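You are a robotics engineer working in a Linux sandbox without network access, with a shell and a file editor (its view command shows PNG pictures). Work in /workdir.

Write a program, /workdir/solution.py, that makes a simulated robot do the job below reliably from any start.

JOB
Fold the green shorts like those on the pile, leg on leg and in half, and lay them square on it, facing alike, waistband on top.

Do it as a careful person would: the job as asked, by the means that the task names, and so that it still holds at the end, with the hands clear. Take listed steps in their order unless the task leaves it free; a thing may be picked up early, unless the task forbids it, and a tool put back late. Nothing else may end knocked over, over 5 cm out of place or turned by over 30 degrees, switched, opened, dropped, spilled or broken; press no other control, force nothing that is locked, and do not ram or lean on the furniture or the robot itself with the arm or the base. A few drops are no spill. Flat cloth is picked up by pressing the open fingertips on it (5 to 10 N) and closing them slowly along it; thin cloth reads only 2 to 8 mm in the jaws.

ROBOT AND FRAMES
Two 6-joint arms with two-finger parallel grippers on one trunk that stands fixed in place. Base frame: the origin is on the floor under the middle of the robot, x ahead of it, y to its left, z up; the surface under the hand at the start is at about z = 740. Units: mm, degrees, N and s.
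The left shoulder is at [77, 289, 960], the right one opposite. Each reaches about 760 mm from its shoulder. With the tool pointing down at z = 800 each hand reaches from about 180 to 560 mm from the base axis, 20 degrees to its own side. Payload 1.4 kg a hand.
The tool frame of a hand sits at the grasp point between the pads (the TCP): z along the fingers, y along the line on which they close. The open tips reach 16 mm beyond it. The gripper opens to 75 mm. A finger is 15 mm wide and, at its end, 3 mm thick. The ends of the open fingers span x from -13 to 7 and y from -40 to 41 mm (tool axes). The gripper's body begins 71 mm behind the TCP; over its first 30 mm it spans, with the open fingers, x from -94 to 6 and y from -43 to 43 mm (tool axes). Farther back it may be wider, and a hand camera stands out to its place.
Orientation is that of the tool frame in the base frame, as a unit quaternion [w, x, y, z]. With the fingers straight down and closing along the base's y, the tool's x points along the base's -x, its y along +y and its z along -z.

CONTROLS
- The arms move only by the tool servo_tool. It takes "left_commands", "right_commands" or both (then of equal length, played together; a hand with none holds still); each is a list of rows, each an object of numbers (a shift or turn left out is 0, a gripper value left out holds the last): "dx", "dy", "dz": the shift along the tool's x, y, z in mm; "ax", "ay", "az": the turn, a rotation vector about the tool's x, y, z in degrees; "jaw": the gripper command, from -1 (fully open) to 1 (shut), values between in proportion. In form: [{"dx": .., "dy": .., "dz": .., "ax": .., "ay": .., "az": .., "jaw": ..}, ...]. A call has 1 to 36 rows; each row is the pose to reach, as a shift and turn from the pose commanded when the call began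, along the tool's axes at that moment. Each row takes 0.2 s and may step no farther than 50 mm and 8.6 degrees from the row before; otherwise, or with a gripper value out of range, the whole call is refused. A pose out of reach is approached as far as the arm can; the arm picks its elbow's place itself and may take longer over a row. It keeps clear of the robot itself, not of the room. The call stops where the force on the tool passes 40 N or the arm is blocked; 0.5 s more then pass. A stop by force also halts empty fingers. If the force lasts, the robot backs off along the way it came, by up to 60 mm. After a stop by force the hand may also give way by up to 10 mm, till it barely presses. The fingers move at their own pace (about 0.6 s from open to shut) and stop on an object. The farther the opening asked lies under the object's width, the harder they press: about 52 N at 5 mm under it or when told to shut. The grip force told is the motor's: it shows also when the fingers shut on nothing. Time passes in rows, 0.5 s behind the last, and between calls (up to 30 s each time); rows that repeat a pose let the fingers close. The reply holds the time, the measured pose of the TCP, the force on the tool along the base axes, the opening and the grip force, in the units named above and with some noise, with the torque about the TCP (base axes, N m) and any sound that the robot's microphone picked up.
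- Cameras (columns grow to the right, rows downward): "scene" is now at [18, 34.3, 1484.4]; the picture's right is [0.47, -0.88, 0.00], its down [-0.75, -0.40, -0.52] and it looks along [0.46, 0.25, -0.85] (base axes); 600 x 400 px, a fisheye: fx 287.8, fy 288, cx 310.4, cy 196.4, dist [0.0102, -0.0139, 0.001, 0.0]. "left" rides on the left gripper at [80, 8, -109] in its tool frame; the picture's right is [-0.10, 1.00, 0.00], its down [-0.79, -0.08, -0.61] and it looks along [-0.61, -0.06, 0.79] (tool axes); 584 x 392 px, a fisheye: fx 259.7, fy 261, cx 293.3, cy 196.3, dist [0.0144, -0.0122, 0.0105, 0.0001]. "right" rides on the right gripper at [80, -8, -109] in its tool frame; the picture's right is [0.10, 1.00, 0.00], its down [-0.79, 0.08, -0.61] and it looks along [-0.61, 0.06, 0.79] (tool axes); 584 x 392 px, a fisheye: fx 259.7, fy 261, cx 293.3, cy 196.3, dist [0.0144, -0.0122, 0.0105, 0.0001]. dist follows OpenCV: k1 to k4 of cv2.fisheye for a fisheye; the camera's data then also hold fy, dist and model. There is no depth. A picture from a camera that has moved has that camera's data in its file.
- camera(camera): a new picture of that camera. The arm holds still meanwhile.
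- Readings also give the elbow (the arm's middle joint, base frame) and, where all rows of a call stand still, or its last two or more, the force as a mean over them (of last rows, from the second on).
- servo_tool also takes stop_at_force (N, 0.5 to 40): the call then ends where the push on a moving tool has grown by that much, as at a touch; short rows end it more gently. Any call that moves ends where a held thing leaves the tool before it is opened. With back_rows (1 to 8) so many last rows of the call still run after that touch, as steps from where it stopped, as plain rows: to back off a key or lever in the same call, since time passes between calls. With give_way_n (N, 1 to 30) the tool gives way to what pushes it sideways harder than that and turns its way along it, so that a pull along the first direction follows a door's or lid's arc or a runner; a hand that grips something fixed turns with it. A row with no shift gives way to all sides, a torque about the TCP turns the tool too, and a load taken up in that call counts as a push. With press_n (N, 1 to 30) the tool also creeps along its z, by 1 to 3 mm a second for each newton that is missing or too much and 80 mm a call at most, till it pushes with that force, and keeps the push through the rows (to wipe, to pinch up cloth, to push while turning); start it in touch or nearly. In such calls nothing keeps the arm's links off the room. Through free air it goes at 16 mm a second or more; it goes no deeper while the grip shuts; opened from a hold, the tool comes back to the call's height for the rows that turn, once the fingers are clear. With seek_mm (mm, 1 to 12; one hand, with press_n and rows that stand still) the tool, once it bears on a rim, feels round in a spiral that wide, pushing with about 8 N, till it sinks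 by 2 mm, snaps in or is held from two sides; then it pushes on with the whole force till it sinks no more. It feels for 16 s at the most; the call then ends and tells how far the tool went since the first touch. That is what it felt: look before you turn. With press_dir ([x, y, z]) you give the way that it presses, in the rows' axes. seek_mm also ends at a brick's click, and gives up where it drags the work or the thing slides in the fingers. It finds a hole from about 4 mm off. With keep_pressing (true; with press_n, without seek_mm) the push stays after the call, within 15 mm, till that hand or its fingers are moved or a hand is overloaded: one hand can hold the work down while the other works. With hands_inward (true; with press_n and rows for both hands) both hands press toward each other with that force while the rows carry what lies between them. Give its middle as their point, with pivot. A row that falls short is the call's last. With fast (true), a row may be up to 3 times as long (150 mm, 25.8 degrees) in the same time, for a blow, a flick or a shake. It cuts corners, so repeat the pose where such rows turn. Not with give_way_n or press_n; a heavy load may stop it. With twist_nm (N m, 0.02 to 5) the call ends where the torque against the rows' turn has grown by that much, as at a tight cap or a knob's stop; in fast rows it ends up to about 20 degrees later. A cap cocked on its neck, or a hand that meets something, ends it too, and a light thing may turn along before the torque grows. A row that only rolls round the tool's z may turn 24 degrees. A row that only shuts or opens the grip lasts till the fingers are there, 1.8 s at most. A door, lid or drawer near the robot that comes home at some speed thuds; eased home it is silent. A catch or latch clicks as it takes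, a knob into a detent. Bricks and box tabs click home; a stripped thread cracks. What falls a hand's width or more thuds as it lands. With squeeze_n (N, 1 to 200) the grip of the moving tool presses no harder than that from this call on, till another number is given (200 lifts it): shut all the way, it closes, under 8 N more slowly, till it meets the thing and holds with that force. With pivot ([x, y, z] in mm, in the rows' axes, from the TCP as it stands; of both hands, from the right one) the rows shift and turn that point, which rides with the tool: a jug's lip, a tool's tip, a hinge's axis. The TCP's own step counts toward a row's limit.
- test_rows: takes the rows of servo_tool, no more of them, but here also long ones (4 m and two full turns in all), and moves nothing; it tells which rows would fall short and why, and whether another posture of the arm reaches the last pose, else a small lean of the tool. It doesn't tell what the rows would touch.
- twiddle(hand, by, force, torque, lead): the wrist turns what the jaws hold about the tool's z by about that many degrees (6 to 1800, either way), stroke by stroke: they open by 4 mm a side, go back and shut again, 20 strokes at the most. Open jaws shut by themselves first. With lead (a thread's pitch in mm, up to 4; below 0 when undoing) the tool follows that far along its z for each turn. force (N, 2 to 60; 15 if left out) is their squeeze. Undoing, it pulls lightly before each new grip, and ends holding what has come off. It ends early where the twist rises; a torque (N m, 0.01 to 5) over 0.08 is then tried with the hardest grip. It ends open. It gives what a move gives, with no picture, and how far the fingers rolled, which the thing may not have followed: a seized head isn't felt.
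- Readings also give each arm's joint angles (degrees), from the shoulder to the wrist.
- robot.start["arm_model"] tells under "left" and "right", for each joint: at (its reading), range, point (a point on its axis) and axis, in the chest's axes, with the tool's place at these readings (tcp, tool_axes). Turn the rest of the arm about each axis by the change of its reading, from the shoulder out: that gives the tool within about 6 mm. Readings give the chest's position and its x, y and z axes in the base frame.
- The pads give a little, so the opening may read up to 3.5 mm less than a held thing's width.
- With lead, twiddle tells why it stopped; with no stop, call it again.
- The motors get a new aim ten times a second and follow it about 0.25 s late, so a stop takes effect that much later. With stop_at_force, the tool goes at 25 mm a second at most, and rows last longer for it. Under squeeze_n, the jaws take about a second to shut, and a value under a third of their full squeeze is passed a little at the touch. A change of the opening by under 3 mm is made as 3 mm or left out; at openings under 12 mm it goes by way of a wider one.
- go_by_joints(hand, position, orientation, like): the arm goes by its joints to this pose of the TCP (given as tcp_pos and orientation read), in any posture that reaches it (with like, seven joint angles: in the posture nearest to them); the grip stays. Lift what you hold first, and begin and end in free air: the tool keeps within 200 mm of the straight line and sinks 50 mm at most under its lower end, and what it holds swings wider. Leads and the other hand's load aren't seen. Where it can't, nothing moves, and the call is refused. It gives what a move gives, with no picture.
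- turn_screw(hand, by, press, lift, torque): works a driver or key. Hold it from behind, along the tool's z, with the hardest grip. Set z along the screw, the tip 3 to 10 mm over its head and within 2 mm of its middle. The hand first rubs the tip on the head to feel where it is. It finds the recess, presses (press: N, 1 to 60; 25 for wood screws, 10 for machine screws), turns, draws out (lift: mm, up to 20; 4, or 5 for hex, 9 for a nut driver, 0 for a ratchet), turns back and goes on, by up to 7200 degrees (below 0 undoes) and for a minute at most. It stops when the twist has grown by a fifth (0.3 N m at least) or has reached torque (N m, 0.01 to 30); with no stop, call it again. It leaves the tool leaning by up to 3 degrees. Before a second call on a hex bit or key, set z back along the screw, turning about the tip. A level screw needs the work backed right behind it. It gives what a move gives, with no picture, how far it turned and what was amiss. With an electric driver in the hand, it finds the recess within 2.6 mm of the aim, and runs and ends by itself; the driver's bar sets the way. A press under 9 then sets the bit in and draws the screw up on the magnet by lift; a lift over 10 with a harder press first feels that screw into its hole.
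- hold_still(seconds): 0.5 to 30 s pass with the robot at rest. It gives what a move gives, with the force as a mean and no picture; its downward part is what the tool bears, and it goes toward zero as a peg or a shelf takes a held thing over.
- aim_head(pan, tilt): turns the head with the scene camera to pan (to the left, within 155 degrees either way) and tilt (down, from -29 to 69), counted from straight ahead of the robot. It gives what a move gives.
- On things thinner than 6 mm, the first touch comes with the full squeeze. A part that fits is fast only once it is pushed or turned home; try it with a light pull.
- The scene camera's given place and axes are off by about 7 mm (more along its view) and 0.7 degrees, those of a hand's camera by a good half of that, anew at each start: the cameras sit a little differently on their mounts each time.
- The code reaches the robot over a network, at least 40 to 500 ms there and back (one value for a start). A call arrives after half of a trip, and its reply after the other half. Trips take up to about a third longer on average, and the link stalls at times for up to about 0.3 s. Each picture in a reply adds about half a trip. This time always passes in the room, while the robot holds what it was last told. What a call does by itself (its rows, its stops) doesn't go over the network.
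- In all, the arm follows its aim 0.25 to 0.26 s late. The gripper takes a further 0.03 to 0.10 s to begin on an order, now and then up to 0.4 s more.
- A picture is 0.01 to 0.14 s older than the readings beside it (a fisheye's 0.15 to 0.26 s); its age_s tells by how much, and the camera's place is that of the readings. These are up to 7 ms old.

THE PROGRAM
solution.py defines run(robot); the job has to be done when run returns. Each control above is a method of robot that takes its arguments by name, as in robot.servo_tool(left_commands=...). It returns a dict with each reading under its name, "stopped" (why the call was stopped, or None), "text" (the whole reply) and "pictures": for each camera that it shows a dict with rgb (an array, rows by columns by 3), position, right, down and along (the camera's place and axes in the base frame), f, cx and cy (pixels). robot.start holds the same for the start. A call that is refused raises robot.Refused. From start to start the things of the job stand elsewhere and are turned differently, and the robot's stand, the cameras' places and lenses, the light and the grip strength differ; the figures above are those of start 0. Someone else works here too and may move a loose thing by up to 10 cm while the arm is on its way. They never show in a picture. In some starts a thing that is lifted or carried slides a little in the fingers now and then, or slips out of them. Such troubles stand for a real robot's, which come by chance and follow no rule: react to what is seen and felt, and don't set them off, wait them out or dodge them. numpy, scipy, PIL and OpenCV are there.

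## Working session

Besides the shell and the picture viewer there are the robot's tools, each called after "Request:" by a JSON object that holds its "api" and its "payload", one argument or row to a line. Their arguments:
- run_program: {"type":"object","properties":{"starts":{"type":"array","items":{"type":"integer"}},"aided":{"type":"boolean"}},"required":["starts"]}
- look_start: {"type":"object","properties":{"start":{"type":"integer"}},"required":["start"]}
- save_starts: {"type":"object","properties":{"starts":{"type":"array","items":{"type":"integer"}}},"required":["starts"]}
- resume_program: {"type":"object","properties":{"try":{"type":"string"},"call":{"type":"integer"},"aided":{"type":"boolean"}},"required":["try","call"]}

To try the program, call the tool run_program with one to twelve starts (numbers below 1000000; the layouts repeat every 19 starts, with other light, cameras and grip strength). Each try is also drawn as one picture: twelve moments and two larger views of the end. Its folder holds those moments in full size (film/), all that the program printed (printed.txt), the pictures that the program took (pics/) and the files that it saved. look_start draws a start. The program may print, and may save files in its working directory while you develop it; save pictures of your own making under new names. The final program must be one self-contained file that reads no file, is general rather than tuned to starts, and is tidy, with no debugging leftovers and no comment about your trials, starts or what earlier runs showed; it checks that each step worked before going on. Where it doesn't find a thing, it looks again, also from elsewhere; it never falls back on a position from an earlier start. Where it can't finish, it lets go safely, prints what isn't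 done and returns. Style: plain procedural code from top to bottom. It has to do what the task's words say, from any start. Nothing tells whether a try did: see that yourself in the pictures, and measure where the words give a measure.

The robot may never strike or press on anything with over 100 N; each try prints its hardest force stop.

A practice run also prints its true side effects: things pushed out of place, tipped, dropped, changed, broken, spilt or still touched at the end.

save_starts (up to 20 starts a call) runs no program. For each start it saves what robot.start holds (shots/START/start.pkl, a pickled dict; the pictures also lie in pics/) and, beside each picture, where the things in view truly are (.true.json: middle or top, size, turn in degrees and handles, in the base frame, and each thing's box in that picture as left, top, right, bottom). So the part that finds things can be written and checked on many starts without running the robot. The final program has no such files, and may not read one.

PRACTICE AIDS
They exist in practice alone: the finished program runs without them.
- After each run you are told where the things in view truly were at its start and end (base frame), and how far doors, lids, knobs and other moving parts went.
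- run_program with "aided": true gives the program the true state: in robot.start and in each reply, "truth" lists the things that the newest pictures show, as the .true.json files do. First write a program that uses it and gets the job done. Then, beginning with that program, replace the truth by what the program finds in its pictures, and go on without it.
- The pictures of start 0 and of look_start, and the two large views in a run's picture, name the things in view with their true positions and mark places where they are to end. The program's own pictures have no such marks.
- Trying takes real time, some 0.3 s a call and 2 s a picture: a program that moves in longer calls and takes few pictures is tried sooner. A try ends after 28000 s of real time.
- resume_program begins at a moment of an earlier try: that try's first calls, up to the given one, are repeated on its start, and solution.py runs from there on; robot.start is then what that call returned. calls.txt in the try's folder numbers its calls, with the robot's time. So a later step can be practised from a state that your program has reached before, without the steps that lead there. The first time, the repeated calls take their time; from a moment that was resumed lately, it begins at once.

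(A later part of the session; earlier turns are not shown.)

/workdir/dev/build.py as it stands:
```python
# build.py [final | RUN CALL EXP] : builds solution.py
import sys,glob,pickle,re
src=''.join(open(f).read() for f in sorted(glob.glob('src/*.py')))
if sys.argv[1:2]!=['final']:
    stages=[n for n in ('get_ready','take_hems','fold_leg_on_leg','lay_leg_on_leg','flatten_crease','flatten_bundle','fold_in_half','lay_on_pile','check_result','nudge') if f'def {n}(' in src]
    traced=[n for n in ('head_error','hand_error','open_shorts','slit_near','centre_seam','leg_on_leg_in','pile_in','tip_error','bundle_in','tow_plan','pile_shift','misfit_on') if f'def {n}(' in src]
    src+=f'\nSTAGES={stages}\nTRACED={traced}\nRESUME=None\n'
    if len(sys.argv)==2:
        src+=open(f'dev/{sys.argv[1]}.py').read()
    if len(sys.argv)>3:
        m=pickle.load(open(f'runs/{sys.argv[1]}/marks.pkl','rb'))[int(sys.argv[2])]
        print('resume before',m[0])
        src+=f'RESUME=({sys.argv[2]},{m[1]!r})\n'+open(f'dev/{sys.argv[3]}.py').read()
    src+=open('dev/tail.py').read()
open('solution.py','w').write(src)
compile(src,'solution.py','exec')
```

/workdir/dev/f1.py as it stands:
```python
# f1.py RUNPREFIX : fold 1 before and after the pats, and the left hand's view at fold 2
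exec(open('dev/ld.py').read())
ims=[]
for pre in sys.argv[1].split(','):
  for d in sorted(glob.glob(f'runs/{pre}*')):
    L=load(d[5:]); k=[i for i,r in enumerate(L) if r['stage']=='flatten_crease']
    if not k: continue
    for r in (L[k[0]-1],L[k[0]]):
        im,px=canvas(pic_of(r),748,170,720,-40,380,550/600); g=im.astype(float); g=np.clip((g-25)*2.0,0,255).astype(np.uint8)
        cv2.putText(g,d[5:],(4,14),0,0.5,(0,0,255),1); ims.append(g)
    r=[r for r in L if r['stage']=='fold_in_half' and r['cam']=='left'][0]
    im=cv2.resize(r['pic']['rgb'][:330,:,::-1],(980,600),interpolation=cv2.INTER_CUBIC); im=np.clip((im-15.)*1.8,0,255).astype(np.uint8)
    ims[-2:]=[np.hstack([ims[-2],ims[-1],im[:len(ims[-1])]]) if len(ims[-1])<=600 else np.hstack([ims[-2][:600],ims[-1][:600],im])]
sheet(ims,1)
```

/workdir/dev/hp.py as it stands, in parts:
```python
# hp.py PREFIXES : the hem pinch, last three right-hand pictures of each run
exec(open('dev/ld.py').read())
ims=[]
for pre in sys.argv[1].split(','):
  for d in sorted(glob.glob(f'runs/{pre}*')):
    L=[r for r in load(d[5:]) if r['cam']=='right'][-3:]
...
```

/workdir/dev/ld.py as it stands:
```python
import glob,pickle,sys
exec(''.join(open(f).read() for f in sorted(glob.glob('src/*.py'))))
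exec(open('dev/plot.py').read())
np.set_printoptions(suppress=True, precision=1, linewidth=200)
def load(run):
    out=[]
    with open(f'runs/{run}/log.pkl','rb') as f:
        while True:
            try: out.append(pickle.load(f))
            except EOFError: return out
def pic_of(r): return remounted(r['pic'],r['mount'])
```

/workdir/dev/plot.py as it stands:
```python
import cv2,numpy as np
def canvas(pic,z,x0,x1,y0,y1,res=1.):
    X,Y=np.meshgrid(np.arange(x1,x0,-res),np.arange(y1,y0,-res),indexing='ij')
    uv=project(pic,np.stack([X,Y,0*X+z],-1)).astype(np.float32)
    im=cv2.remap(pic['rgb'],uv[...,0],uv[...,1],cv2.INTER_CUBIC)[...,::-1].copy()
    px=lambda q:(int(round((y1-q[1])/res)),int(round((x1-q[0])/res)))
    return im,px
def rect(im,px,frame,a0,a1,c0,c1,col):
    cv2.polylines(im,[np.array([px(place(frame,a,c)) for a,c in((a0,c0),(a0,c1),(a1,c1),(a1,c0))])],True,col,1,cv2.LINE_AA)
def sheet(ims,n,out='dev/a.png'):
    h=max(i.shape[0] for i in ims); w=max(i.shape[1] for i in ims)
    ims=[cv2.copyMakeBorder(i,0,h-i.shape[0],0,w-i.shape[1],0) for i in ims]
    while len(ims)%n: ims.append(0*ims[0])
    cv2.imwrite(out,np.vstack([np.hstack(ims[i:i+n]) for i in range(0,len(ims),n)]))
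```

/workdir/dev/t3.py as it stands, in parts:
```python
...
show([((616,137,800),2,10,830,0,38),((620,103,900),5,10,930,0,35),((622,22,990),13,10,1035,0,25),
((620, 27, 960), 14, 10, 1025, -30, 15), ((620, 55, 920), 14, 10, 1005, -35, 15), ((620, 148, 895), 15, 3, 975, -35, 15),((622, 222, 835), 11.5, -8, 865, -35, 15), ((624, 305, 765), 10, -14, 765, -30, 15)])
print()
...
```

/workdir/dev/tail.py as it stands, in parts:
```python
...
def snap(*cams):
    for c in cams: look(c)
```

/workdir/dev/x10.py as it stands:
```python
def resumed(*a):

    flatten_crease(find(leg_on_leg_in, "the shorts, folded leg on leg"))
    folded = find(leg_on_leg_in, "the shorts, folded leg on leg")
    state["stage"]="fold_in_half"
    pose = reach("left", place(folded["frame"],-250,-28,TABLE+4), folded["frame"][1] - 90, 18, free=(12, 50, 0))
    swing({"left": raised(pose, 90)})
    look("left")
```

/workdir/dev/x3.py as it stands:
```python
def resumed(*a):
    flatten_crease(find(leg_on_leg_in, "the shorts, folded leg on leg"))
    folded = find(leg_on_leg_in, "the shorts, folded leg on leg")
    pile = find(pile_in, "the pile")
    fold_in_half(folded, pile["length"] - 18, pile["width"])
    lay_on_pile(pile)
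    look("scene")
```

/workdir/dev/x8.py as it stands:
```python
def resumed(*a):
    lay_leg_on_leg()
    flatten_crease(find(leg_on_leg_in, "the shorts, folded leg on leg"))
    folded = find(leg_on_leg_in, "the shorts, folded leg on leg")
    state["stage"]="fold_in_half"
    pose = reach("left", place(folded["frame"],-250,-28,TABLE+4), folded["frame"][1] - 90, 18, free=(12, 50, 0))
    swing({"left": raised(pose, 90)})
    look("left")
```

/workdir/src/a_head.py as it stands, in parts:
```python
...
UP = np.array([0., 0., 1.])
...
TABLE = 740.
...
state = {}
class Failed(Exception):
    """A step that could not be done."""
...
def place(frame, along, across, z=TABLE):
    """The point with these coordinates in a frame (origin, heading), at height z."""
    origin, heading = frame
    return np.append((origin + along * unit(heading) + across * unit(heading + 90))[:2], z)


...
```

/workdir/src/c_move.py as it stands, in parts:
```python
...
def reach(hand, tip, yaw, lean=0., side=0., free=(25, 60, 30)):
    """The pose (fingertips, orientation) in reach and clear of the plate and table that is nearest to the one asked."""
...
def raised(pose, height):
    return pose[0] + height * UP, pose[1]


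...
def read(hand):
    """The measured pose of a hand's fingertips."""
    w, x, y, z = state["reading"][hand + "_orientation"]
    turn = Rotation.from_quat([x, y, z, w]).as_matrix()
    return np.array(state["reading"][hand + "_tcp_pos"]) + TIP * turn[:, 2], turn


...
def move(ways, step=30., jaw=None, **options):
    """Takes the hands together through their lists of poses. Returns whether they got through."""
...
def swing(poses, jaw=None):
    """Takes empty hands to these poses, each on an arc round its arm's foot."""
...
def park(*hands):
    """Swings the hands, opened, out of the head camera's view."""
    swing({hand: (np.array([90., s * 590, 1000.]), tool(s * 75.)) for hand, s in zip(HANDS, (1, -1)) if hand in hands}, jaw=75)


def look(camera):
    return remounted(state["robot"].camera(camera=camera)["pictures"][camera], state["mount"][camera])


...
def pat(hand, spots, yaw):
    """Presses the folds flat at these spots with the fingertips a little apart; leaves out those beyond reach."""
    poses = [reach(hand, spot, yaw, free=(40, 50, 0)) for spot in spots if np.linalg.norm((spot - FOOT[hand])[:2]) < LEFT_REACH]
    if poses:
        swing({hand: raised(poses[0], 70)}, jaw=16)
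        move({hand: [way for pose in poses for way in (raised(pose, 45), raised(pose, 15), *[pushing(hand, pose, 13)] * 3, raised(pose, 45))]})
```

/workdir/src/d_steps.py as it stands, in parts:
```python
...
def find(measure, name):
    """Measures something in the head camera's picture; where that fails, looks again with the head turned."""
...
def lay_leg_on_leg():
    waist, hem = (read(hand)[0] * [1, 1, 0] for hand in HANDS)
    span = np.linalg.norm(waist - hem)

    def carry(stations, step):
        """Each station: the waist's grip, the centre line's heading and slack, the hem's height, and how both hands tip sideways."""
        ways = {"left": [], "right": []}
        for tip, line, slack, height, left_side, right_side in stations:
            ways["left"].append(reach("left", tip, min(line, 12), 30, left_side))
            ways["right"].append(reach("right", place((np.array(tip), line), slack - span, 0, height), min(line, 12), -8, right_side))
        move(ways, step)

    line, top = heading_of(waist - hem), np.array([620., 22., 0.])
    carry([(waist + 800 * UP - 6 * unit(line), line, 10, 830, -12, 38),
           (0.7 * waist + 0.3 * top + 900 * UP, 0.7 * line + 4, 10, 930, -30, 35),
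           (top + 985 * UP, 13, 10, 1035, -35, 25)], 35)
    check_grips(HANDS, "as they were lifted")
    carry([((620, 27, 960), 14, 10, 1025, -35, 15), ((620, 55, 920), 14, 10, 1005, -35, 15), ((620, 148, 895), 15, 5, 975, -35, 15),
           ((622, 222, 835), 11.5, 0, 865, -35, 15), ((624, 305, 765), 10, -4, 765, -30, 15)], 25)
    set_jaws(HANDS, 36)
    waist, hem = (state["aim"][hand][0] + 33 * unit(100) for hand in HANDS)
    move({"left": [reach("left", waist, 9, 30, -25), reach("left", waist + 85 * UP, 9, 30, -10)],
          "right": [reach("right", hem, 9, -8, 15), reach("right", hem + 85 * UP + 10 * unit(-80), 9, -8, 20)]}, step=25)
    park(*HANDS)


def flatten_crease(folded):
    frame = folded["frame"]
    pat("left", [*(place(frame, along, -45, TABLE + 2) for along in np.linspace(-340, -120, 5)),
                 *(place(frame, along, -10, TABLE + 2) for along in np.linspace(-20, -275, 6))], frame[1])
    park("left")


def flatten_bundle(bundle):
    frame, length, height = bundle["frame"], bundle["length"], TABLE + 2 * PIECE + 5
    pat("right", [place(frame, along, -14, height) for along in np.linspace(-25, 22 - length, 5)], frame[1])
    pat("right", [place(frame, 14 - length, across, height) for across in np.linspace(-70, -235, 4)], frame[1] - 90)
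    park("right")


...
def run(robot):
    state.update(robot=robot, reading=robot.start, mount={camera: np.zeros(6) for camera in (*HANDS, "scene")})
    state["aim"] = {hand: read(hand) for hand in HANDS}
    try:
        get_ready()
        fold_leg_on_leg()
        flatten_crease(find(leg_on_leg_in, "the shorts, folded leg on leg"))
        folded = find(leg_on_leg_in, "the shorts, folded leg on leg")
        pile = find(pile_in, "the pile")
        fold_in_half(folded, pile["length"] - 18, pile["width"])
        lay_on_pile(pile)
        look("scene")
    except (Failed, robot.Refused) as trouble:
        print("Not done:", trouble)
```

View /workdir/dev/a.png

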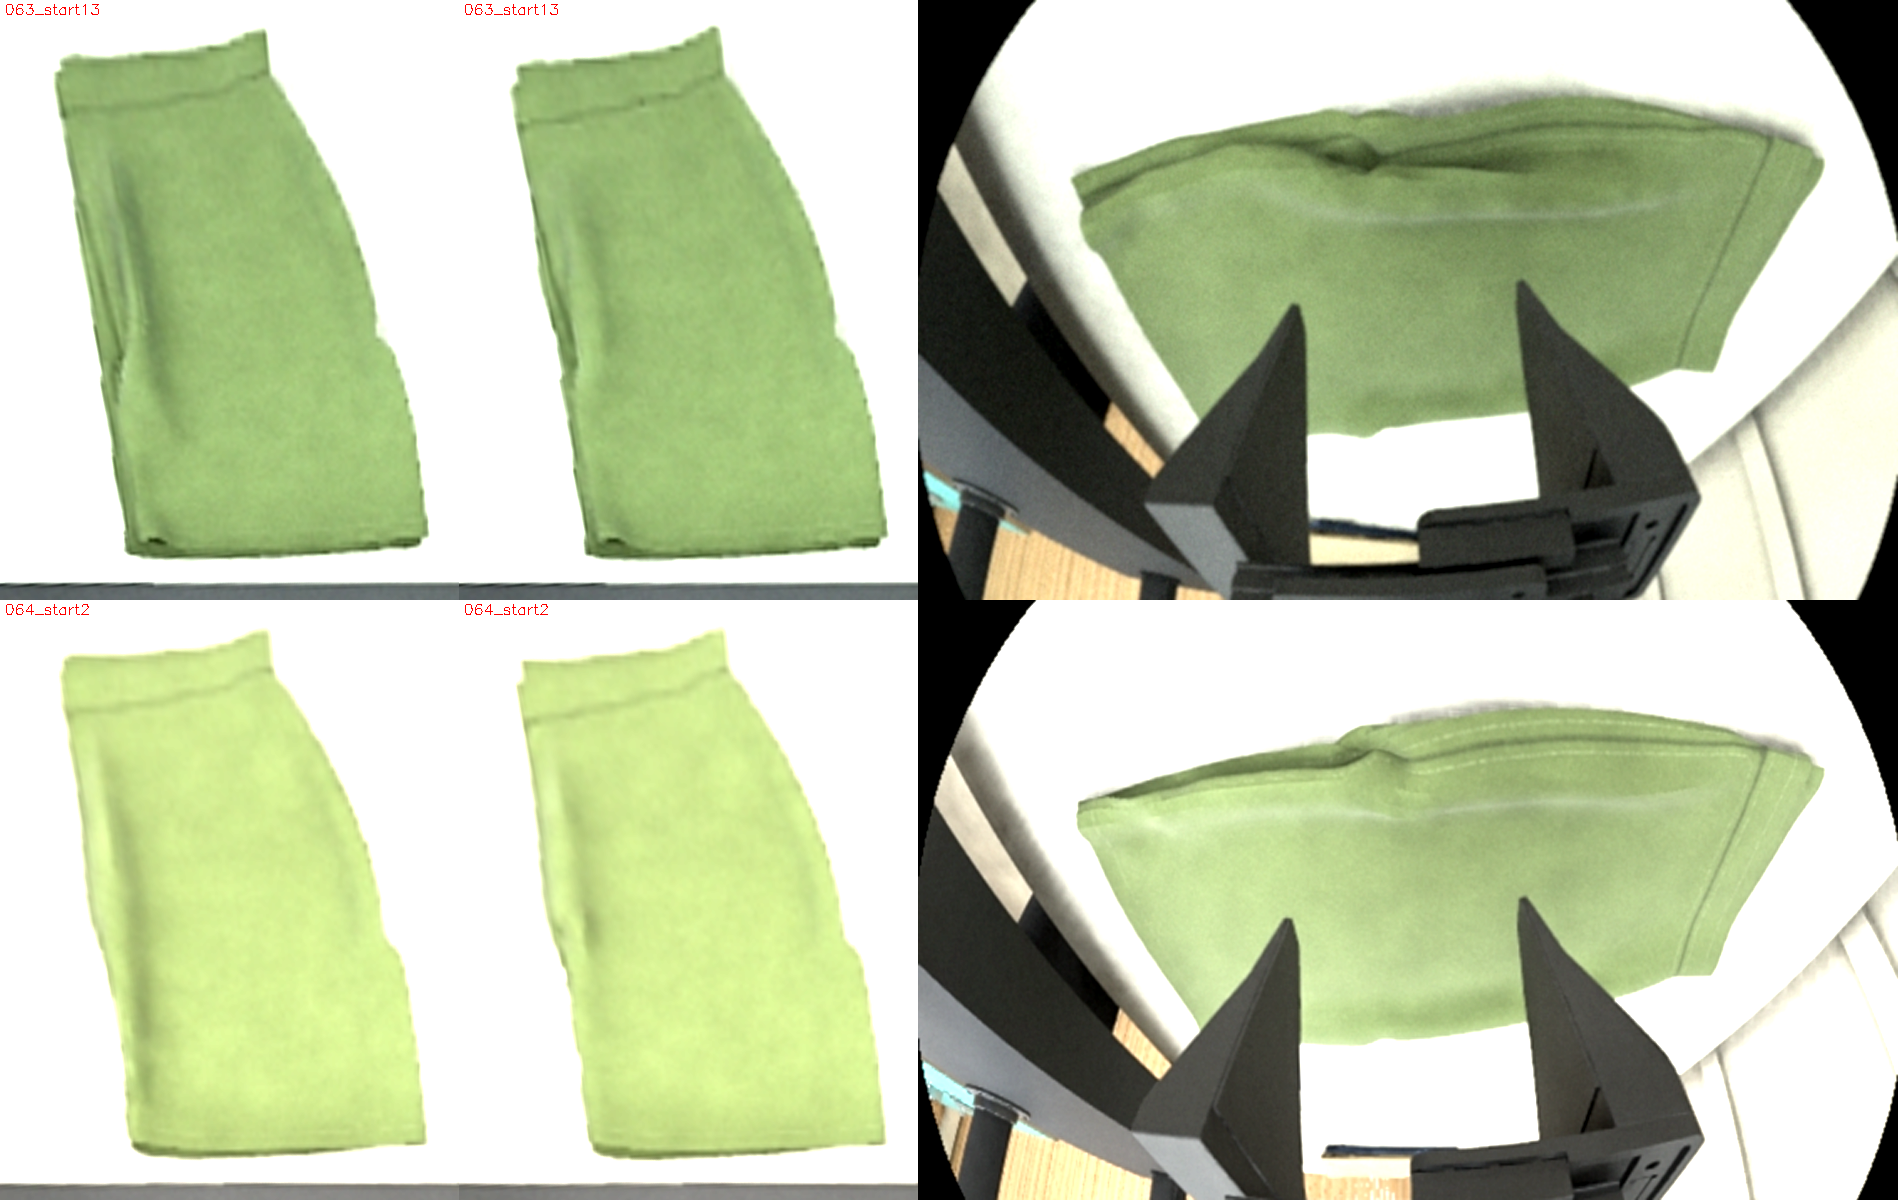

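```bash
cd /workdir && python3 - <<'EOF'
s=open('src/d_steps.py').read()
s=s.replace('''    pat("left", [*(place(frame, along, -45, TABLE + 2) for along in np.linspace(-340, -120, 5)),
                 *(place(frame, along, -10, TABLE + 2) for along in np.linspace(-20, -275, 6))], frame[1])''','''    pat("left", [place(frame, along, -10, TABLE + 2) for along in np.linspace(-20, -275, 6)], frame[1])''')
s=s.replace('''line, 10, 830, -12, 38)''','''line, -8, 830, -12, 38)''').replace('''line + 4, 10, 930''','''line + 4, -15, 930''').replace('''13, 10, 1035''','''13, -15, 1035''')
s=s.replace('''14, 10, 1025''','''14, -12, 1025''').replace('''14, 10, 1005''','''14, -8, 1005''').replace('''15, 5, 975''','''15, -8, 975''').replace('''11.5, 0, 865''','''11.5, -12, 865''').replace('''10, -4, 765''','''10, -14, 765''')
open('src/d_steps.py','w').write(s)
EOF
sed -n '/^def lay_leg_on_leg/,/^def flatten_crease/p' src/d_steps.py; cat > dev/x13.py <<'EOF'
def resumed(*a):
    global check_grips
    def check_grips(*a): snap("scene", "left")
    lay_leg_on_leg()
    find(leg_on_leg_in, "the shorts, folded leg on leg")
    state["stage"]="flatten_crease"
    folded = find(leg_on_leg_in, "the shorts, folded leg on leg")
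    state["stage"]="fold_in_half"
    pose = reach("left", place(folded["frame"],-250,-28,TABLE+4), folded["frame"][1] - 90, 18, free=(12, 50, 0))
    swing({"left": raised(pose, 90)})
    look("left")
EOF
python3 dev/build.py 052_start2 31 x13
```

```text
def lay_leg_on_leg():
    waist, hem = (read(hand)[0] * [1, 1, 0] for hand in HANDS)
    span = np.linalg.norm(waist - hem)

    def carry(stations, step):
        """Each station: the waist's grip, the centre line's heading and slack, the hem's height, and how both hands tip sideways."""
        ways = {"left": [], "right": []}
        for tip, line, slack, height, left_side, right_side in stations:
            ways["left"].append(reach("left", tip, min(line, 12), 30, left_side))
            ways["right"].append(reach("right", place((np.array(tip), line), slack - span, 0, height), min(line, 12), -8, right_side))
        move(ways, step)

    line, top = heading_of(waist - hem), np.array([620., 22., 0.])
    carry([(waist + 800 * UP - 6 * unit(line), line, -8, 830, -12, 38),
           (0.7 * waist + 0.3 * top + 900 * UP, 0.7 * line + 4, -15, 930, -30, 35),
           (top + 985 * UP, 13, -15, 1035, -35, 25)], 35)
    check_grips(HANDS, "as they were lifted")
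    carry([((620, 27, 960), 14, -12, 1025, -35, 15), ((620, 55, 920), 14, -8, 1005, -35, 15), ((620, 148, 895), 15, -8, 975, -35, 15),
           ((622, 222, 835), 11.5, -12, 865, -35, 15), ((624, 305, 765), 10, -14, 765, -30, 15)], 25)
    set_jaws(HANDS, 36)
    waist, hem = (state["aim"][hand][0] + 33 * unit(100) for hand in HANDS)
    move({"left": [reach("left", waist, 9, 30, -25), reach("left", waist + 85 * UP, 9, 30, -10)],
          "right": [reach("right", hem, 9, -8, 15), reach("right", hem + 85 * UP + 10 * unit(-80), 9, -8, 20)]}, step=25)
    park(*HANDS)


def flatten_crease(folded):
resume before take_hems
```

Request:
{"api": "resume_program", "payload": {
  "try": "052_start2",
  "call": 31,
  "aided": true
}}

```text
start 2: the program ran to its end; ended at 79 s after 11 calls; force stops 0; side effects: none; picture: runs/065_start2/film.png
truly, at the start (base frame, mm): green shorts middle [458.0, 16.0, 743.0], its own corners (two of the hem, then the upper outer ends) [[170.0, 288.0, 746.0], [277.0, -337.0, 746.0], [729.0, -139.0, 747.0], [663.0, 248.0, 751.0]], the middle of its top edge [697.0, 56.0, 742.0], 100% lying open
truly, at the end (base frame, mm): green shorts middle [445.0, 172.0, 747.0], its own corners (two of the hem, then the upper outer ends) [[223.0, 0.0, 741.0], [220.0, -14.0, 757.0], [687.0, 130.0, 759.0], [681.0, 147.0, 742.0]], the middle of its top edge [668.0, 325.0, 750.0], 49% lying open; folded beige shorts middle [407.0, -653.0, 764.0], turned -92.0 degrees; folded blue shorts middle [399.0, -652.0, 748.0], turned -95.0 degrees
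```

```bash
cd /workdir && cat > dev/f2.py <<'EOF'
# f2.py PREFIXES : the hang, and fold 1 as laid
exec(open('dev/ld.py').read())
ims=[]
for pre in sys.argv[1].split(','):
  for d in sorted(glob.glob(f'runs/{pre}*')):
    L=load(d[5:]); br=lambda im:np.clip((im-15.)*1.7,0,255).astype(np.uint8)
    r=[r for r in L if r['stage']=='lay_leg_on_leg' and r['cam']=='scene'][0]
    a=br(cv2.resize(r['pic']['rgb'][90:290,240:390,::-1],(375,500),interpolation=cv2.INTER_CUBIC))
    r=[r for r in L if r['stage']=='flatten_crease'][0]
    g,px=canvas(pic_of(r),748,170,720,-40,380,550/500); g=br(g)
    cv2.putText(g,d[5:],(4,14),0,0.5,(0,0,255),1)
    r=[r for r in L if r['stage']=='fold_in_half' and r['cam']=='left'][0]
    im=br(cv2.resize(r['pic']['rgb'][:300,:,::-1],(973,500),interpolation=cv2.INTER_CUBIC))
    n=min(len(g),500); ims.append(np.hstack([a[:n],g[:n],im[:n]]))
sheet(ims,1)
EOF
python3 dev/f2.py 065; cat runs/065*/log.txt | cut -c1-200
```

```text
===== lay_leg_on_leg after call 31
  32 servo t=55.3 [39s] L [610  21 962] [ 10  32 -33] F=[ 2 -2  0] M=-0.05 w=4.3 g=42 | R [ 262  -60 1028] [11 -2 25] F=[ 1  0 -3] M=-0.04 w=3.3 g=56  
  33 look#0 scene
        TRUTH green shorts {'centre': [416, -30, 890], 'top_z': 1047, 'own_corners': [[158, -43, 785], [166, -79, 795], [630, -11, 786], [619, 58, 784]], 'neck': [661, 42, 966]}
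  34 look#1 left
        TRUTH green shorts {'centre': [416, -31, 890], 'top_z': 1047, 'own_corners': [[159, -40, 784], [167, -87, 796], [630, -12, 786], [620, 55, 783]], 'neck': [661, 42, 966]}
  35 servo t=61.3 [52s] L [617 299 766] [ 10  29 -30] F=[-5 -2  1] M=-0.03 w=4.3 g=41 | R [254 238 772] [ 10 -10  28] F=[-3 -4  1] M=0.07 w=3.3 g=55  
  36 servo t=62.5 [9s] L [620 300 767] [ 10  29 -30] F=[0 0 0] M=-0.00 w=36.3 g=0 | R [254 239 769] [ 10 -10  28] F=[-2 -3  0] M=-0.02 w=36.3 g=0  
  37 servo t=64.6 [12s] L [615 339 841] [  9  29 -10] F=[ 0  0 -2] M=0.03 w=36.3 g=0 | R [247 259 836] [ 6  3 24] F=[-1 -3 -2] M=-0.05 w=36.3 g=0  
  38 servo t=71.8 [7s] L [ 92 594 996] [75  0  0] F=[1 3 2] M=0.03 w=75.0 g=0 | R [  91 -593  997] [-75   0   0] F=[ 0  0 -1] M=0.01 w=75.0 g=0  
  39 look#2 scene
        TRUTH green shorts {'centre': [445, 172, 747], 'top_z': 778, 'own_corners': [[223, 0, 741], [220, -14, 757], [687, 130, 759], [681, 147, 742]], 'neck': [668, 325, 750]}
        TRUTH folded beige shorts {'centre': [407, -653, 764], 'yaw': -92}
        TRUTH folded blue shorts {'centre': [399, -652, 748], 'yaw': -95}
      leg_on_leg_in {'frame': [[658.1, 327.1, 0.0], 8.0], 'length': 478.0, 'width': 277.8}
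  40 look#3 scene
      leg_on_leg_in {'frame': [[658.3, 327.2, 0.0], 8.0], 'length': 478.2, 'width': 277.9}
  41 servo t=78.2 [6s] L [415 267 836] [-81  17   0] F=[0 0 1] M=0.03 w=75.0 g=0  
  42 look#4 left
```

View /workdir/dev/a.png

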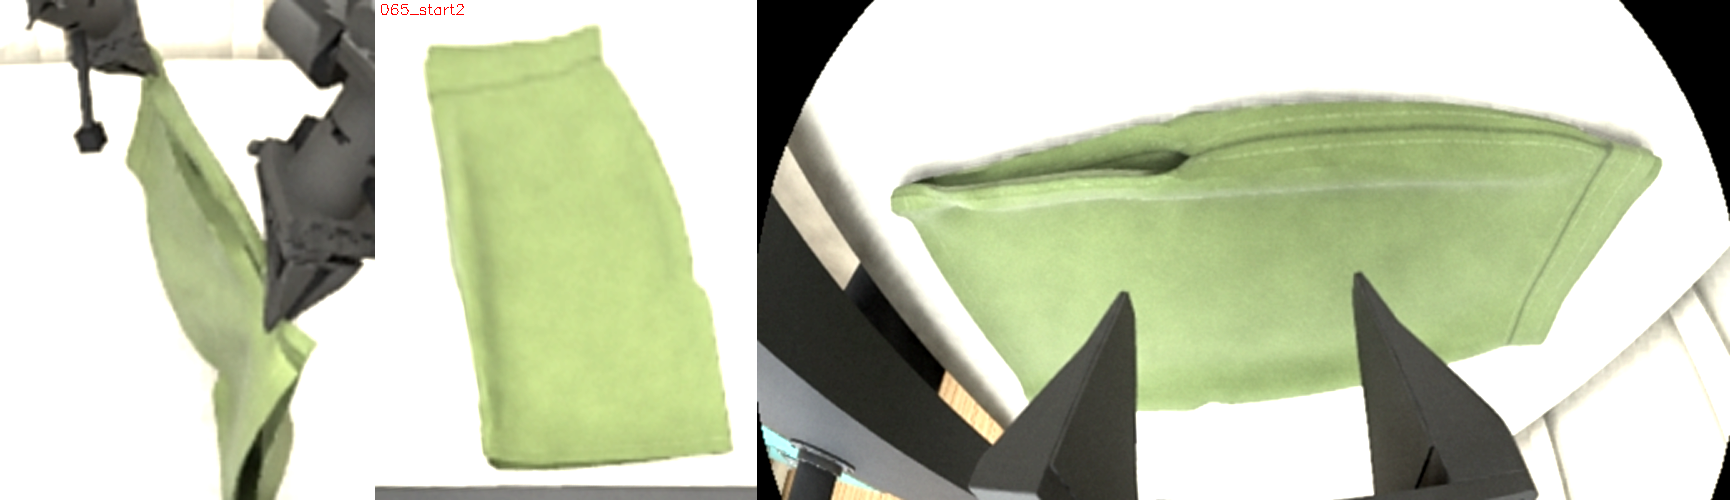

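```bash
cd /workdir && cat > dev/slack.py <<'EOF'
import re,sys
v=sys.argv[1:9]
s=open('src/d_steps.py').read()
for pat,x in zip((r'(unit\(line\), line, )-?\d+(, 830)',r'(line \+ 4, )-?\d+(, 930)',r'(UP, 13, )-?\d+(, 1035)',r'(\), 14, )-?\d+(, 1025)',r'(\), 14, )-?\d+(, 1005)',r'(\), 15, )-?\d+(, 975)',r'(\), 11.5, )-?\d+(, 865)',r'(\), 10, )-?\d+(, 765)'),v):
    s,n=re.subn(pat,lambda m:m.group(1)+x+m.group(2),s); assert n==1,pat
open('src/d_steps.py','w').write(s)
EOF
python3 dev/slack.py 22 28 28 28 28 24 15 5; python3 dev/build.py 052_start2 31 x13
```

```text
resume before take_hems
```

Request:
{"api": "resume_program", "payload": {
  "try": "052_start2",
  "call": 31,
  "aided": true
}}

```text
start 2: the program ran to its end; ended at 84 s after 11 calls; force stops 0; side effects: none; picture: runs/066_start2/film.png
truly, at the start (base frame, mm): green shorts middle [458.0, 16.0, 743.0], its own corners (two of the hem, then the upper outer ends) [[170.0, 288.0, 746.0], [277.0, -337.0, 746.0], [729.0, -139.0, 747.0], [663.0, 248.0, 751.0]], the middle of its top edge [697.0, 56.0, 742.0], 100% lying open
truly, at the end (base frame, mm): green shorts middle [455.0, 168.0, 747.0], its own corners (two of the hem, then the upper outer ends) [[237.0, -10.0, 741.0], [238.0, -20.0, 748.0], [697.0, 133.0, 759.0], [688.0, 150.0, 741.0]], the middle of its top edge [670.0, 326.0, 752.0], 49% lying open; folded beige shorts middle [407.0, -653.0, 764.0], turned -92.0 degrees; folded blue shorts middle [399.0, -652.0, 748.0], turned -95.0 degrees
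```

```bash
cd /workdir && python3 dev/f2.py 066; grep -h "TRUTH green\|leg_on_leg_in" runs/066*/log.txt | cut -c1-200
```

```text
        TRUTH green shorts {'centre': [438, -25, 884], 'top_z': 1045, 'own_corners': [[176, -55, 789], [205, -92, 793], [647, 8, 785], [644, 64, 785]], 'neck': [667, 47, 970]}
        TRUTH green shorts {'centre': [438, -26, 884], 'top_z': 1045, 'own_corners': [[180, -38, 786], [204, -78, 791], [648, 8, 785], [643, 65, 785]], 'neck': [667, 47, 970]}
        TRUTH green shorts {'centre': [455, 168, 747], 'top_z': 778, 'own_corners': [[237, -10, 741], [238, -20, 748], [697, 133, 759], [688, 150, 741]], 'neck': [670, 326, 752]}
      leg_on_leg_in {'frame': [[664.3, 328.4, 0.0], 8.0], 'length': 471.4, 'width': 290.6}
      leg_on_leg_in {'frame': [[664.0, 328.7, 0.0], 8.0], 'length': 471.1, 'width': 291.0}
```

View /workdir/dev/a.png

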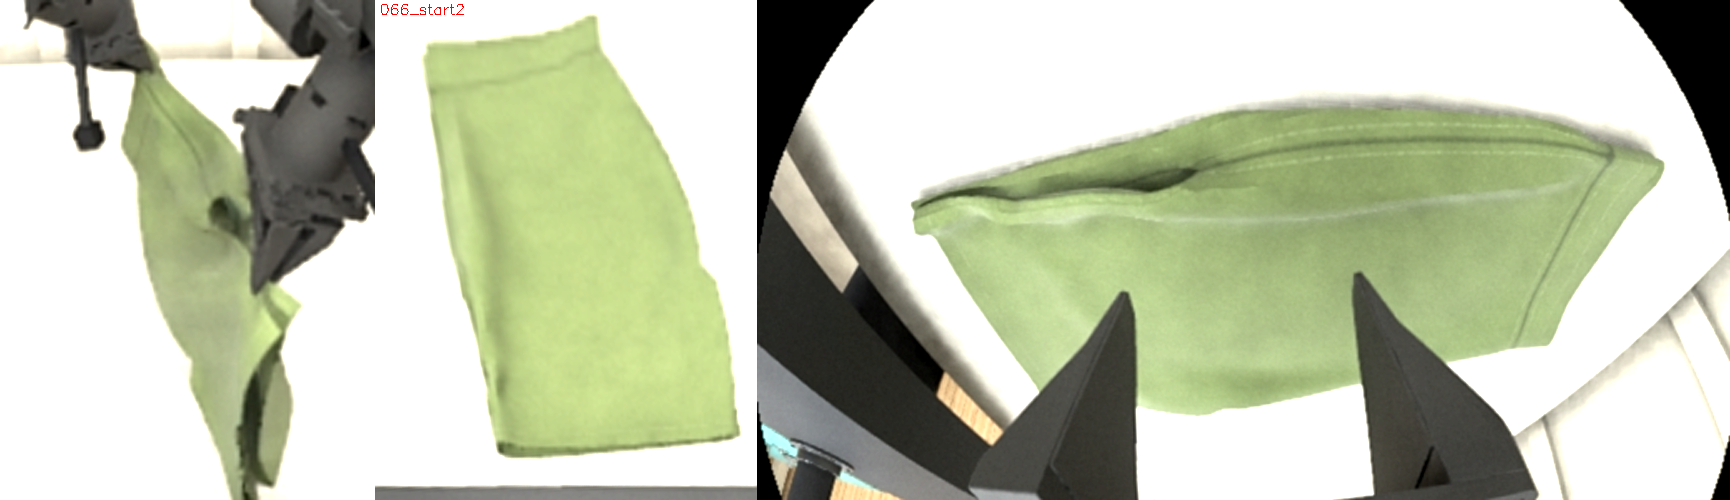

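```bash
cd /workdir && python3 dev/slack.py 10 10 10 10 10 8 5 0 && python3 - <<'EOF'
s=open('src/d_steps.py').read()
s=s.replace('''def flatten_crease(folded):
    frame = folded["frame"]
''','''def flatten_crease(folded):
    """Strokes the upper leg out toward the crease, just clear of the flat cloth, and presses the crease flat."""
    frame = folded["frame"]
    way = [reach("left", place(frame, along, across, TABLE + height), frame[1], free=(40, 50, 0))
           for along in (-150, -215, -280, -345) for across, height in ((-70, 50), (-70, 24), (5, 24), (5, 55))]
    swing({"left": raised(way[0], 25)}, jaw=0)
    move({"left": way}, step=20)
    snap("scene", "left")
''')
open('src/d_steps.py','w').write(s)
EOF
python3 dev/build.py 058_start2 36 x10;  grep -n "servo\|look" runs/060_start1/log.txt | cut -c1-100 | tail -9
```

```text
resume before lay_leg_on_leg
45:  75 servo t=93.1 [3s] L [163 617 976] [65  4 -2] F=[1 3 1] M=-0.01 w=75.0 g=0 | R [ 517 -302  91
46:  76 servo t=94.2 [1s] L [ 93 593 998] [75  0  0] F=[ 0 -1  0] M=0.03 w=75.0 g=0 | R [ 484 -393  
47:  77 servo t=95.3 [1s] L [ 93 592 998] [75  0  0] F=[0 0 0] M=0.02 w=75.0 g=0 | R [ 435 -467  939
48:  78 servo t=96.3 [1s] L [ 93 592 998] [75  0  0] F=[1 0 0] M=0.00 w=75.0 g=0 | R [ 375 -529  950
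49:  79 servo t=97.3 [1s] L [ 93 592 998] [75  0  0] F=[0 2 0] M=0.00 w=75.0 g=0 | R [ 306 -573  962
50:  80 servo t=98.4 [2s] L [ 93 592 998] [75  0  0] F=[1 1 1] M=0.02 w=75.0 g=0 | R [ 234 -596  972
51:  81 servo t=99.4 [1s] L [ 93 592 998] [75  0  0] F=[0 1 0] M=0.03 w=75.0 g=0 | R [ 161 -603  984
52:  82 servo t=100.4 [1s] L [ 93 592 998] [75  0  0] F=[0 0 1] M=0.00 w=75.0 g=0 | R [  93 -593  99
53:  83 look#16 scene
```

Request:
{"api": "resume_program", "payload": {
  "try": "058_start2",
  "call": 36,
  "aided": true
}}

```text
start 2: the program ran to its end; ended at 120 s after 13 calls; force stops 0; side effects: none; picture: runs/067_start2/film.png
truly, at the start (base frame, mm): green shorts middle [458.0, 16.0, 743.0], its own corners (two of the hem, then the upper outer ends) [[170.0, 288.0, 746.0], [277.0, -337.0, 746.0], [729.0, -139.0, 747.0], [663.0, 248.0, 751.0]], the middle of its top edge [697.0, 56.0, 742.0], 100% lying open
truly, at the end (base frame, mm): green shorts middle [445.0, 175.0, 746.0], its own corners (two of the hem, then the upper outer ends) [[222.0, 2.0, 741.0], [221.0, -7.0, 758.0], [684.0, 139.0, 765.0], [681.0, 148.0, 743.0]], the middle of its top edge [665.0, 329.0, 745.0], 49% lying open; folded beige shorts middle [407.0, -653.0, 764.0], turned -92.0 degrees; folded blue shorts middle [399.0, -652.0, 748.0], turned -95.0 degrees
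```

```bash
cd /workdir && python3 dev/build.py 057_start13 34 x10
```

```text
resume before lay_leg_on_leg
```

Request:
{"api": "resume_program", "payload": {
  "try": "057_start13",
  "call": 34,
  "aided": true
}}

```text
start 13: the program ran to its end; ended at 105 s after 13 calls; force stops 0; side effects: none; picture: runs/068_start13/film.png
truly, at the start (base frame, mm): green shorts middle [456.0, 137.0, 743.0], its own corners (two of the hem, then the upper outer ends) [[204.0, 443.0, 746.0], [233.0, -190.0, 746.0], [706.0, -50.0, 747.0], [688.0, 342.0, 751.0]], the middle of its top edge [698.0, 148.0, 742.0], 100% lying open
truly, at the end (base frame, mm): green shorts middle [445.0, 176.0, 746.0], its own corners (two of the hem, then the upper outer ends) [[219.0, 7.0, 741.0], [229.0, -14.0, 749.0], [684.0, 139.0, 769.0], [683.0, 149.0, 744.0]], the middle of its top edge [665.0, 329.0, 748.0], 49% lying open; folded beige shorts middle [364.0, -491.0, 764.0], turned -112.0 degrees; folded blue shorts middle [370.0, -477.0, 748.0], turned -115.0 degrees
```

```bash
cd /workdir && sed -i 's/for r in (L\[k\[0\]-1\],L\[k\[0\]\]):/for r in (L[k[0]-1],L[k[-1]]):/' dev/f1.py && python3 dev/f1.py 067,068; cat runs/06[78]*/log.txt | grep -v folded | cut -c1-200
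```

```text
  37 look#0 scene
        TRUTH green shorts {'centre': [446, 172, 747], 'top_z': 780, 'own_corners': [[222, 2, 741], [220, -13, 751], [687, 130, 760], [682, 146, 743]], 'neck': [667, 324, 751]}
      leg_on_leg_in {'frame': [[660.1, 325.6, 0.0], 7.0], 'length': 475.3, 'width': 284.2}
===== flatten_crease after call 37
  38 servo t=80.5 [4s] L [523 238 820] [ 7  1 -1] F=[-4  0  0] M=0.07 w=0.0 g=21  
  39 servo t=88.5 [29s] L [378 294 787] [ 7 -1  0] F=[ 0  0 -2] M=0.05 w=0.0 g=21  
  40 servo t=91.9 [9s] L [313 286 790] [ 7 -1  0] F=[-1  0 -2] M=0.02 w=0.0 g=21  
  41 look#1 scene
        TRUTH green shorts {'centre': [446, 175, 746], 'top_z': 770, 'own_corners': [[223, 2, 741], [221, -9, 758], [685, 136, 765], [681, 146, 743]], 'neck': [667, 327, 746]}
  42 look#2 left
  43 servo t=94.9 [2s] L [651 309 821] [ 7 25 -1] F=[-1 -1  0] M=-0.02 w=15.9 g=0  
  44 servo t=103.0 [31s] L [514 300 781] [ 7 -1  1] F=[ 5  0 -1] M=-0.01 w=15.9 g=0  
  45 servo t=109.6 [30s] L [384 283 781] [ 7 -1  0] F=[ 1  0 -1] M=0.01 w=15.9 g=0  
  46 servo t=113.5 [5s] L [ 88 592 995] [75 -1  0] F=[0 1 0] M=-0.01 w=75.0 g=0  
  47 look#3 scene
        TRUTH green shorts {'centre': [445, 175, 746], 'top_z': 770, 'own_corners': [[222, 2, 741], [221, -7, 758], [684, 139, 765], [681, 148, 743]], 'neck': [665, 329, 745]}
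      leg_on_leg_in {'frame': [[658.8, 333.4, 0.0], 6.5], 'length': 472.8, 'width': 293.3}
  48 servo t=119.5 [4s] L [413 280 840] [-83  18   0] F=[1 1 1] M=0.02 w=75.0 g=0  
  49 look#4 left
  35 look#0 scene
        TRUTH green shorts {'centre': [446, 175, 746], 'top_z': 775, 'own_corners': [[219, 7, 741], [229, -14, 747], [686, 133, 762], [683, 148, 743]], 'neck': [669, 327, 749]}
      leg_on_leg_in {'frame': [[655.5, 329.5, 0.0], 8.5], 'length': 478.4, 'width': 277.7}
===== flatten_crease after call 35
  36 servo t=67.7 [4s] L [520 237 821] [ 8  1 -1] F=[-6  0  0] M=0.02 w=0.0 g=13  
  37 servo t=75.5 [23s] L [373 290 789] [ 9 -1  0] F=[ 0 -1 -1] M=0.02 w=0.0 g=13  
  38 servo t=78.7 [5s] L [311 279 790] [ 9 -1 -1] F=[-1  0 -1] M=0.01 w=0.0 g=12  
  39 look#1 scene
        TRUTH green shorts {'centre': [446, 176, 746], 'top_z': 772, 'own_corners': [[219, 7, 741], [229, -14, 749], [685, 137, 767], [683, 148, 743]], 'neck': [669, 327, 748]}
  40 look#2 left
  41 servo t=81.2 [2s] L [641 313 818] [ 9 23 -1] F=[-6 -1  0] M=0.01 w=16.0 g=0  
  42 servo t=89.0 [34s] L [508 301 784] [ 8 -1  0] F=[5 1 0] M=-0.02 w=16.0 g=0  
  43 servo t=95.5 [27s] L [381 281 780] [ 8 -1  0] F=[-1  0  0] M=0.02 w=16.0 g=0  
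  44 servo t=99.3 [4s] L [ 89 591 992] [75 -1  0] F=[ 0  0 -3] M=-0.00 w=75.0 g=0  
  45 look#3 scene
        TRUTH green shorts {'centre': [445, 176, 746], 'top_z': 772, 'own_corners': [[219, 7, 741], [229, -14, 749], [684, 139, 769], [683, 149, 744]], 'neck': [665, 329, 748]}
      leg_on_leg_in {'frame': [[650.2, 334.8, 0.0], 10.0], 'length': 479.8, 'width': 272.9}
  46 servo t=105.0 [5s] L [409 268 839] [-80  18   1] F=[-1  0  1] M=0.00 w=75.0 g=0  
  47 look#4 left
```

View /workdir/dev/a.png

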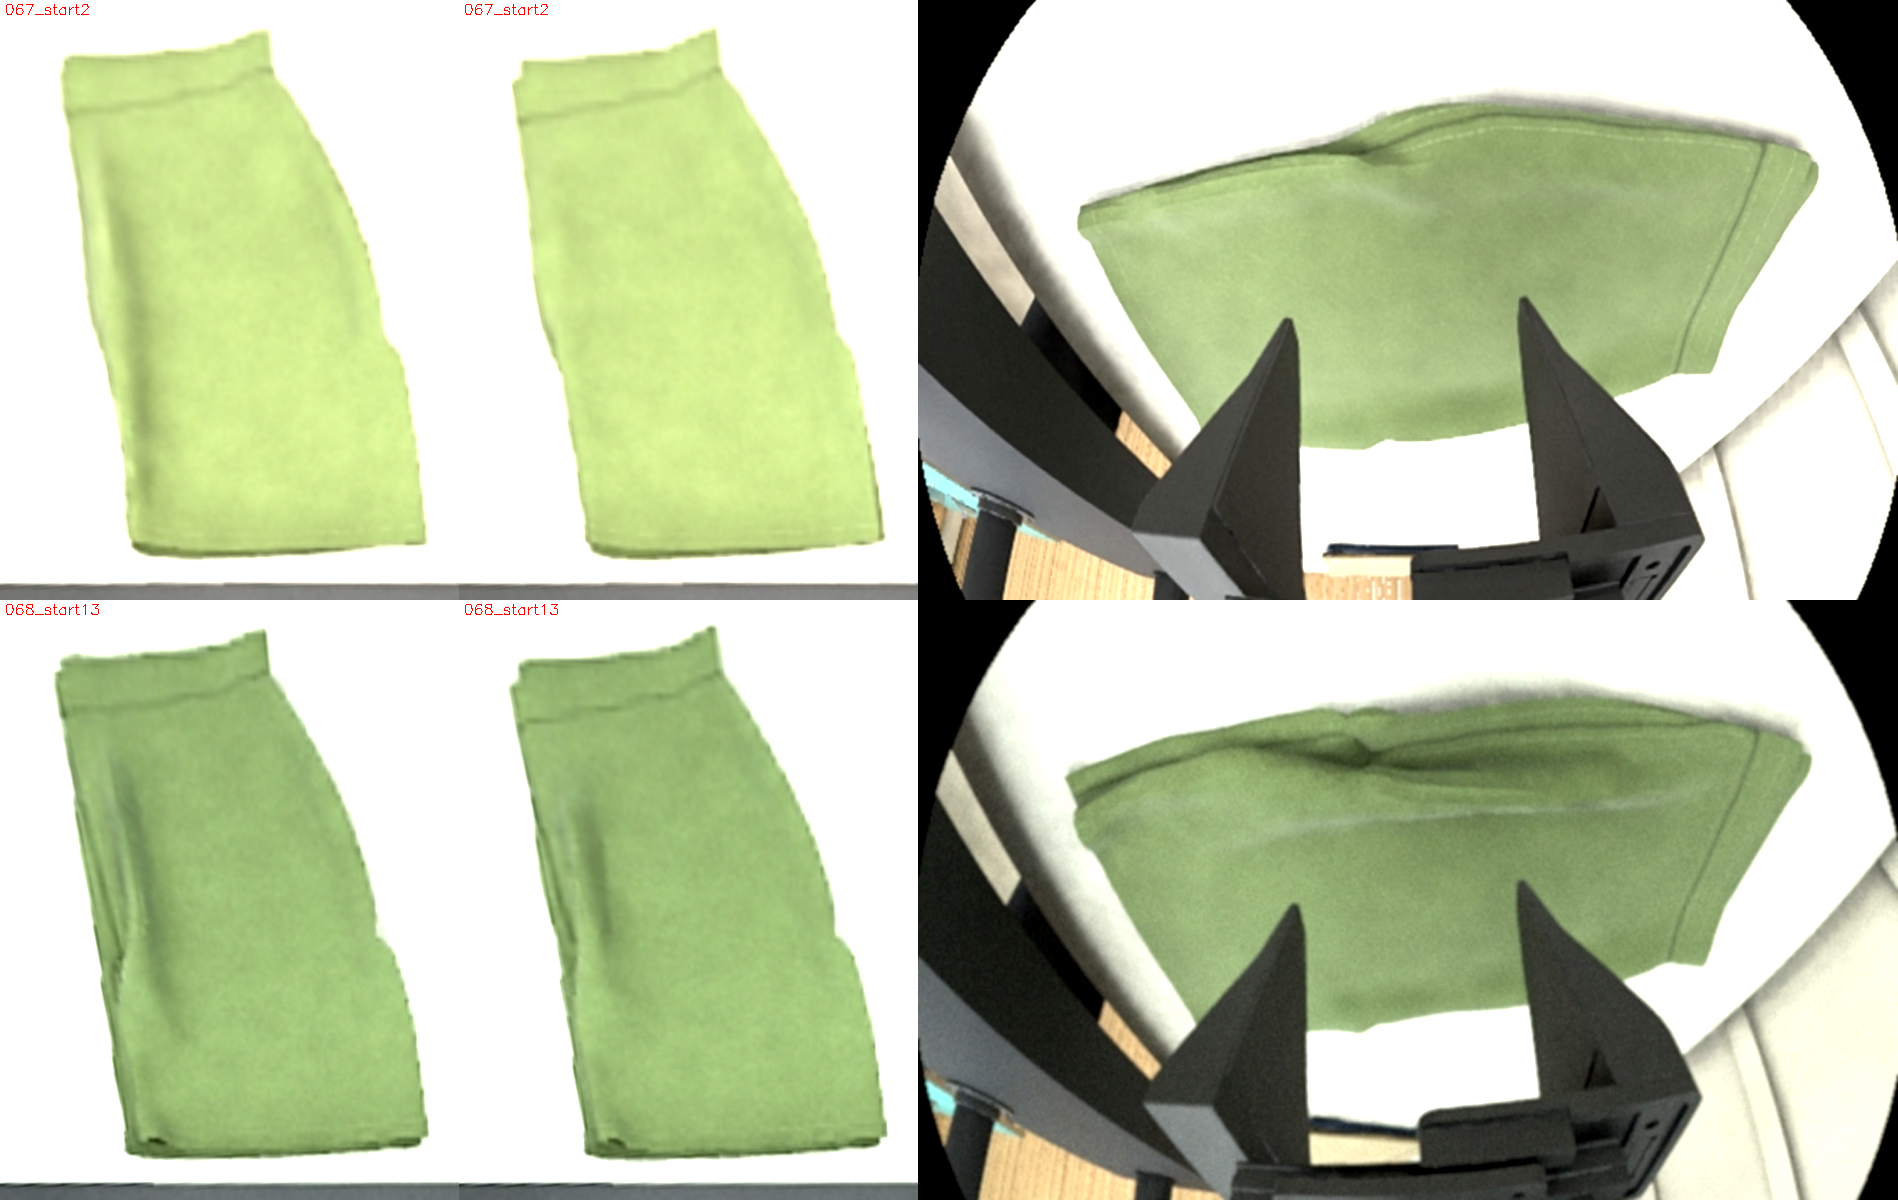

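```bash
cd /workdir && python3 - <<'EOF'
s=open('src/d_steps.py').read()
i=s.index('def flatten_crease'); j=s.index('def flatten_bundle')
s=s[:i]+'''def flatten_crease(width):
    """Strokes the upper leg out toward the crease, ever lower till the shorts lie this wide, and presses the crease flat."""
    folded = find(leg_on_leg_in, "the shorts, folded leg on leg")
    for height in (22, 17, 13):
        frame = folded["frame"]
        way = [reach("left", place(frame, along, across, TABLE + z), frame[1], free=(40, 50, 0))
               for along in (-150, -215, -280, -345) for across, z in ((-70, 50), (-70, height), (5, height), (5, 55))]
        swing({"left": raised(way[0], 25)}, jaw=0)
        move({"left": way}, step=25)
        park("left")
        folded = find(leg_on_leg_in, "the shorts, folded leg on leg")
        if folded["width"] > width:
            break
    pat("left", [place(folded["frame"], along, -10, TABLE + 2) for along in np.linspace(-20, -275, 6)], folded["frame"][1])
    park("left")


'''+s[j:]
s=s.replace('''        flatten_crease(find(leg_on_leg_in, "the shorts, folded leg on leg"))''','''        flatten_crease(294)''')
open('src/d_steps.py','w').write(s)
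EOF
cat > dev/y1.py <<'EOF'
def fold_in_half(folded, *a):
    pose = reach("left", place(folded["frame"],-250,-28,TABLE+4), folded["frame"][1] - 90, 18, free=(12, 50, 0))
    swing({"left": raised(pose, 90)})
    look("left")
    raise Failed("end of experiment")
_take_waist = take_waist
def take_waist(*a):
    snap("right")
    _take_waist(*a)
_shut = shut
def shut(poses):
    _shut(poses)
    if [*poses] == ["right"]: snap("right")
EOF
sed -i 's/flatten_crease(find(leg_on_leg_in, "the shorts, folded leg on leg"))/flatten_crease(294)/' dev/x3.py dev/x8.py dev/x10.py; python3 dev/build.py y1
```

```text
(no output)
```

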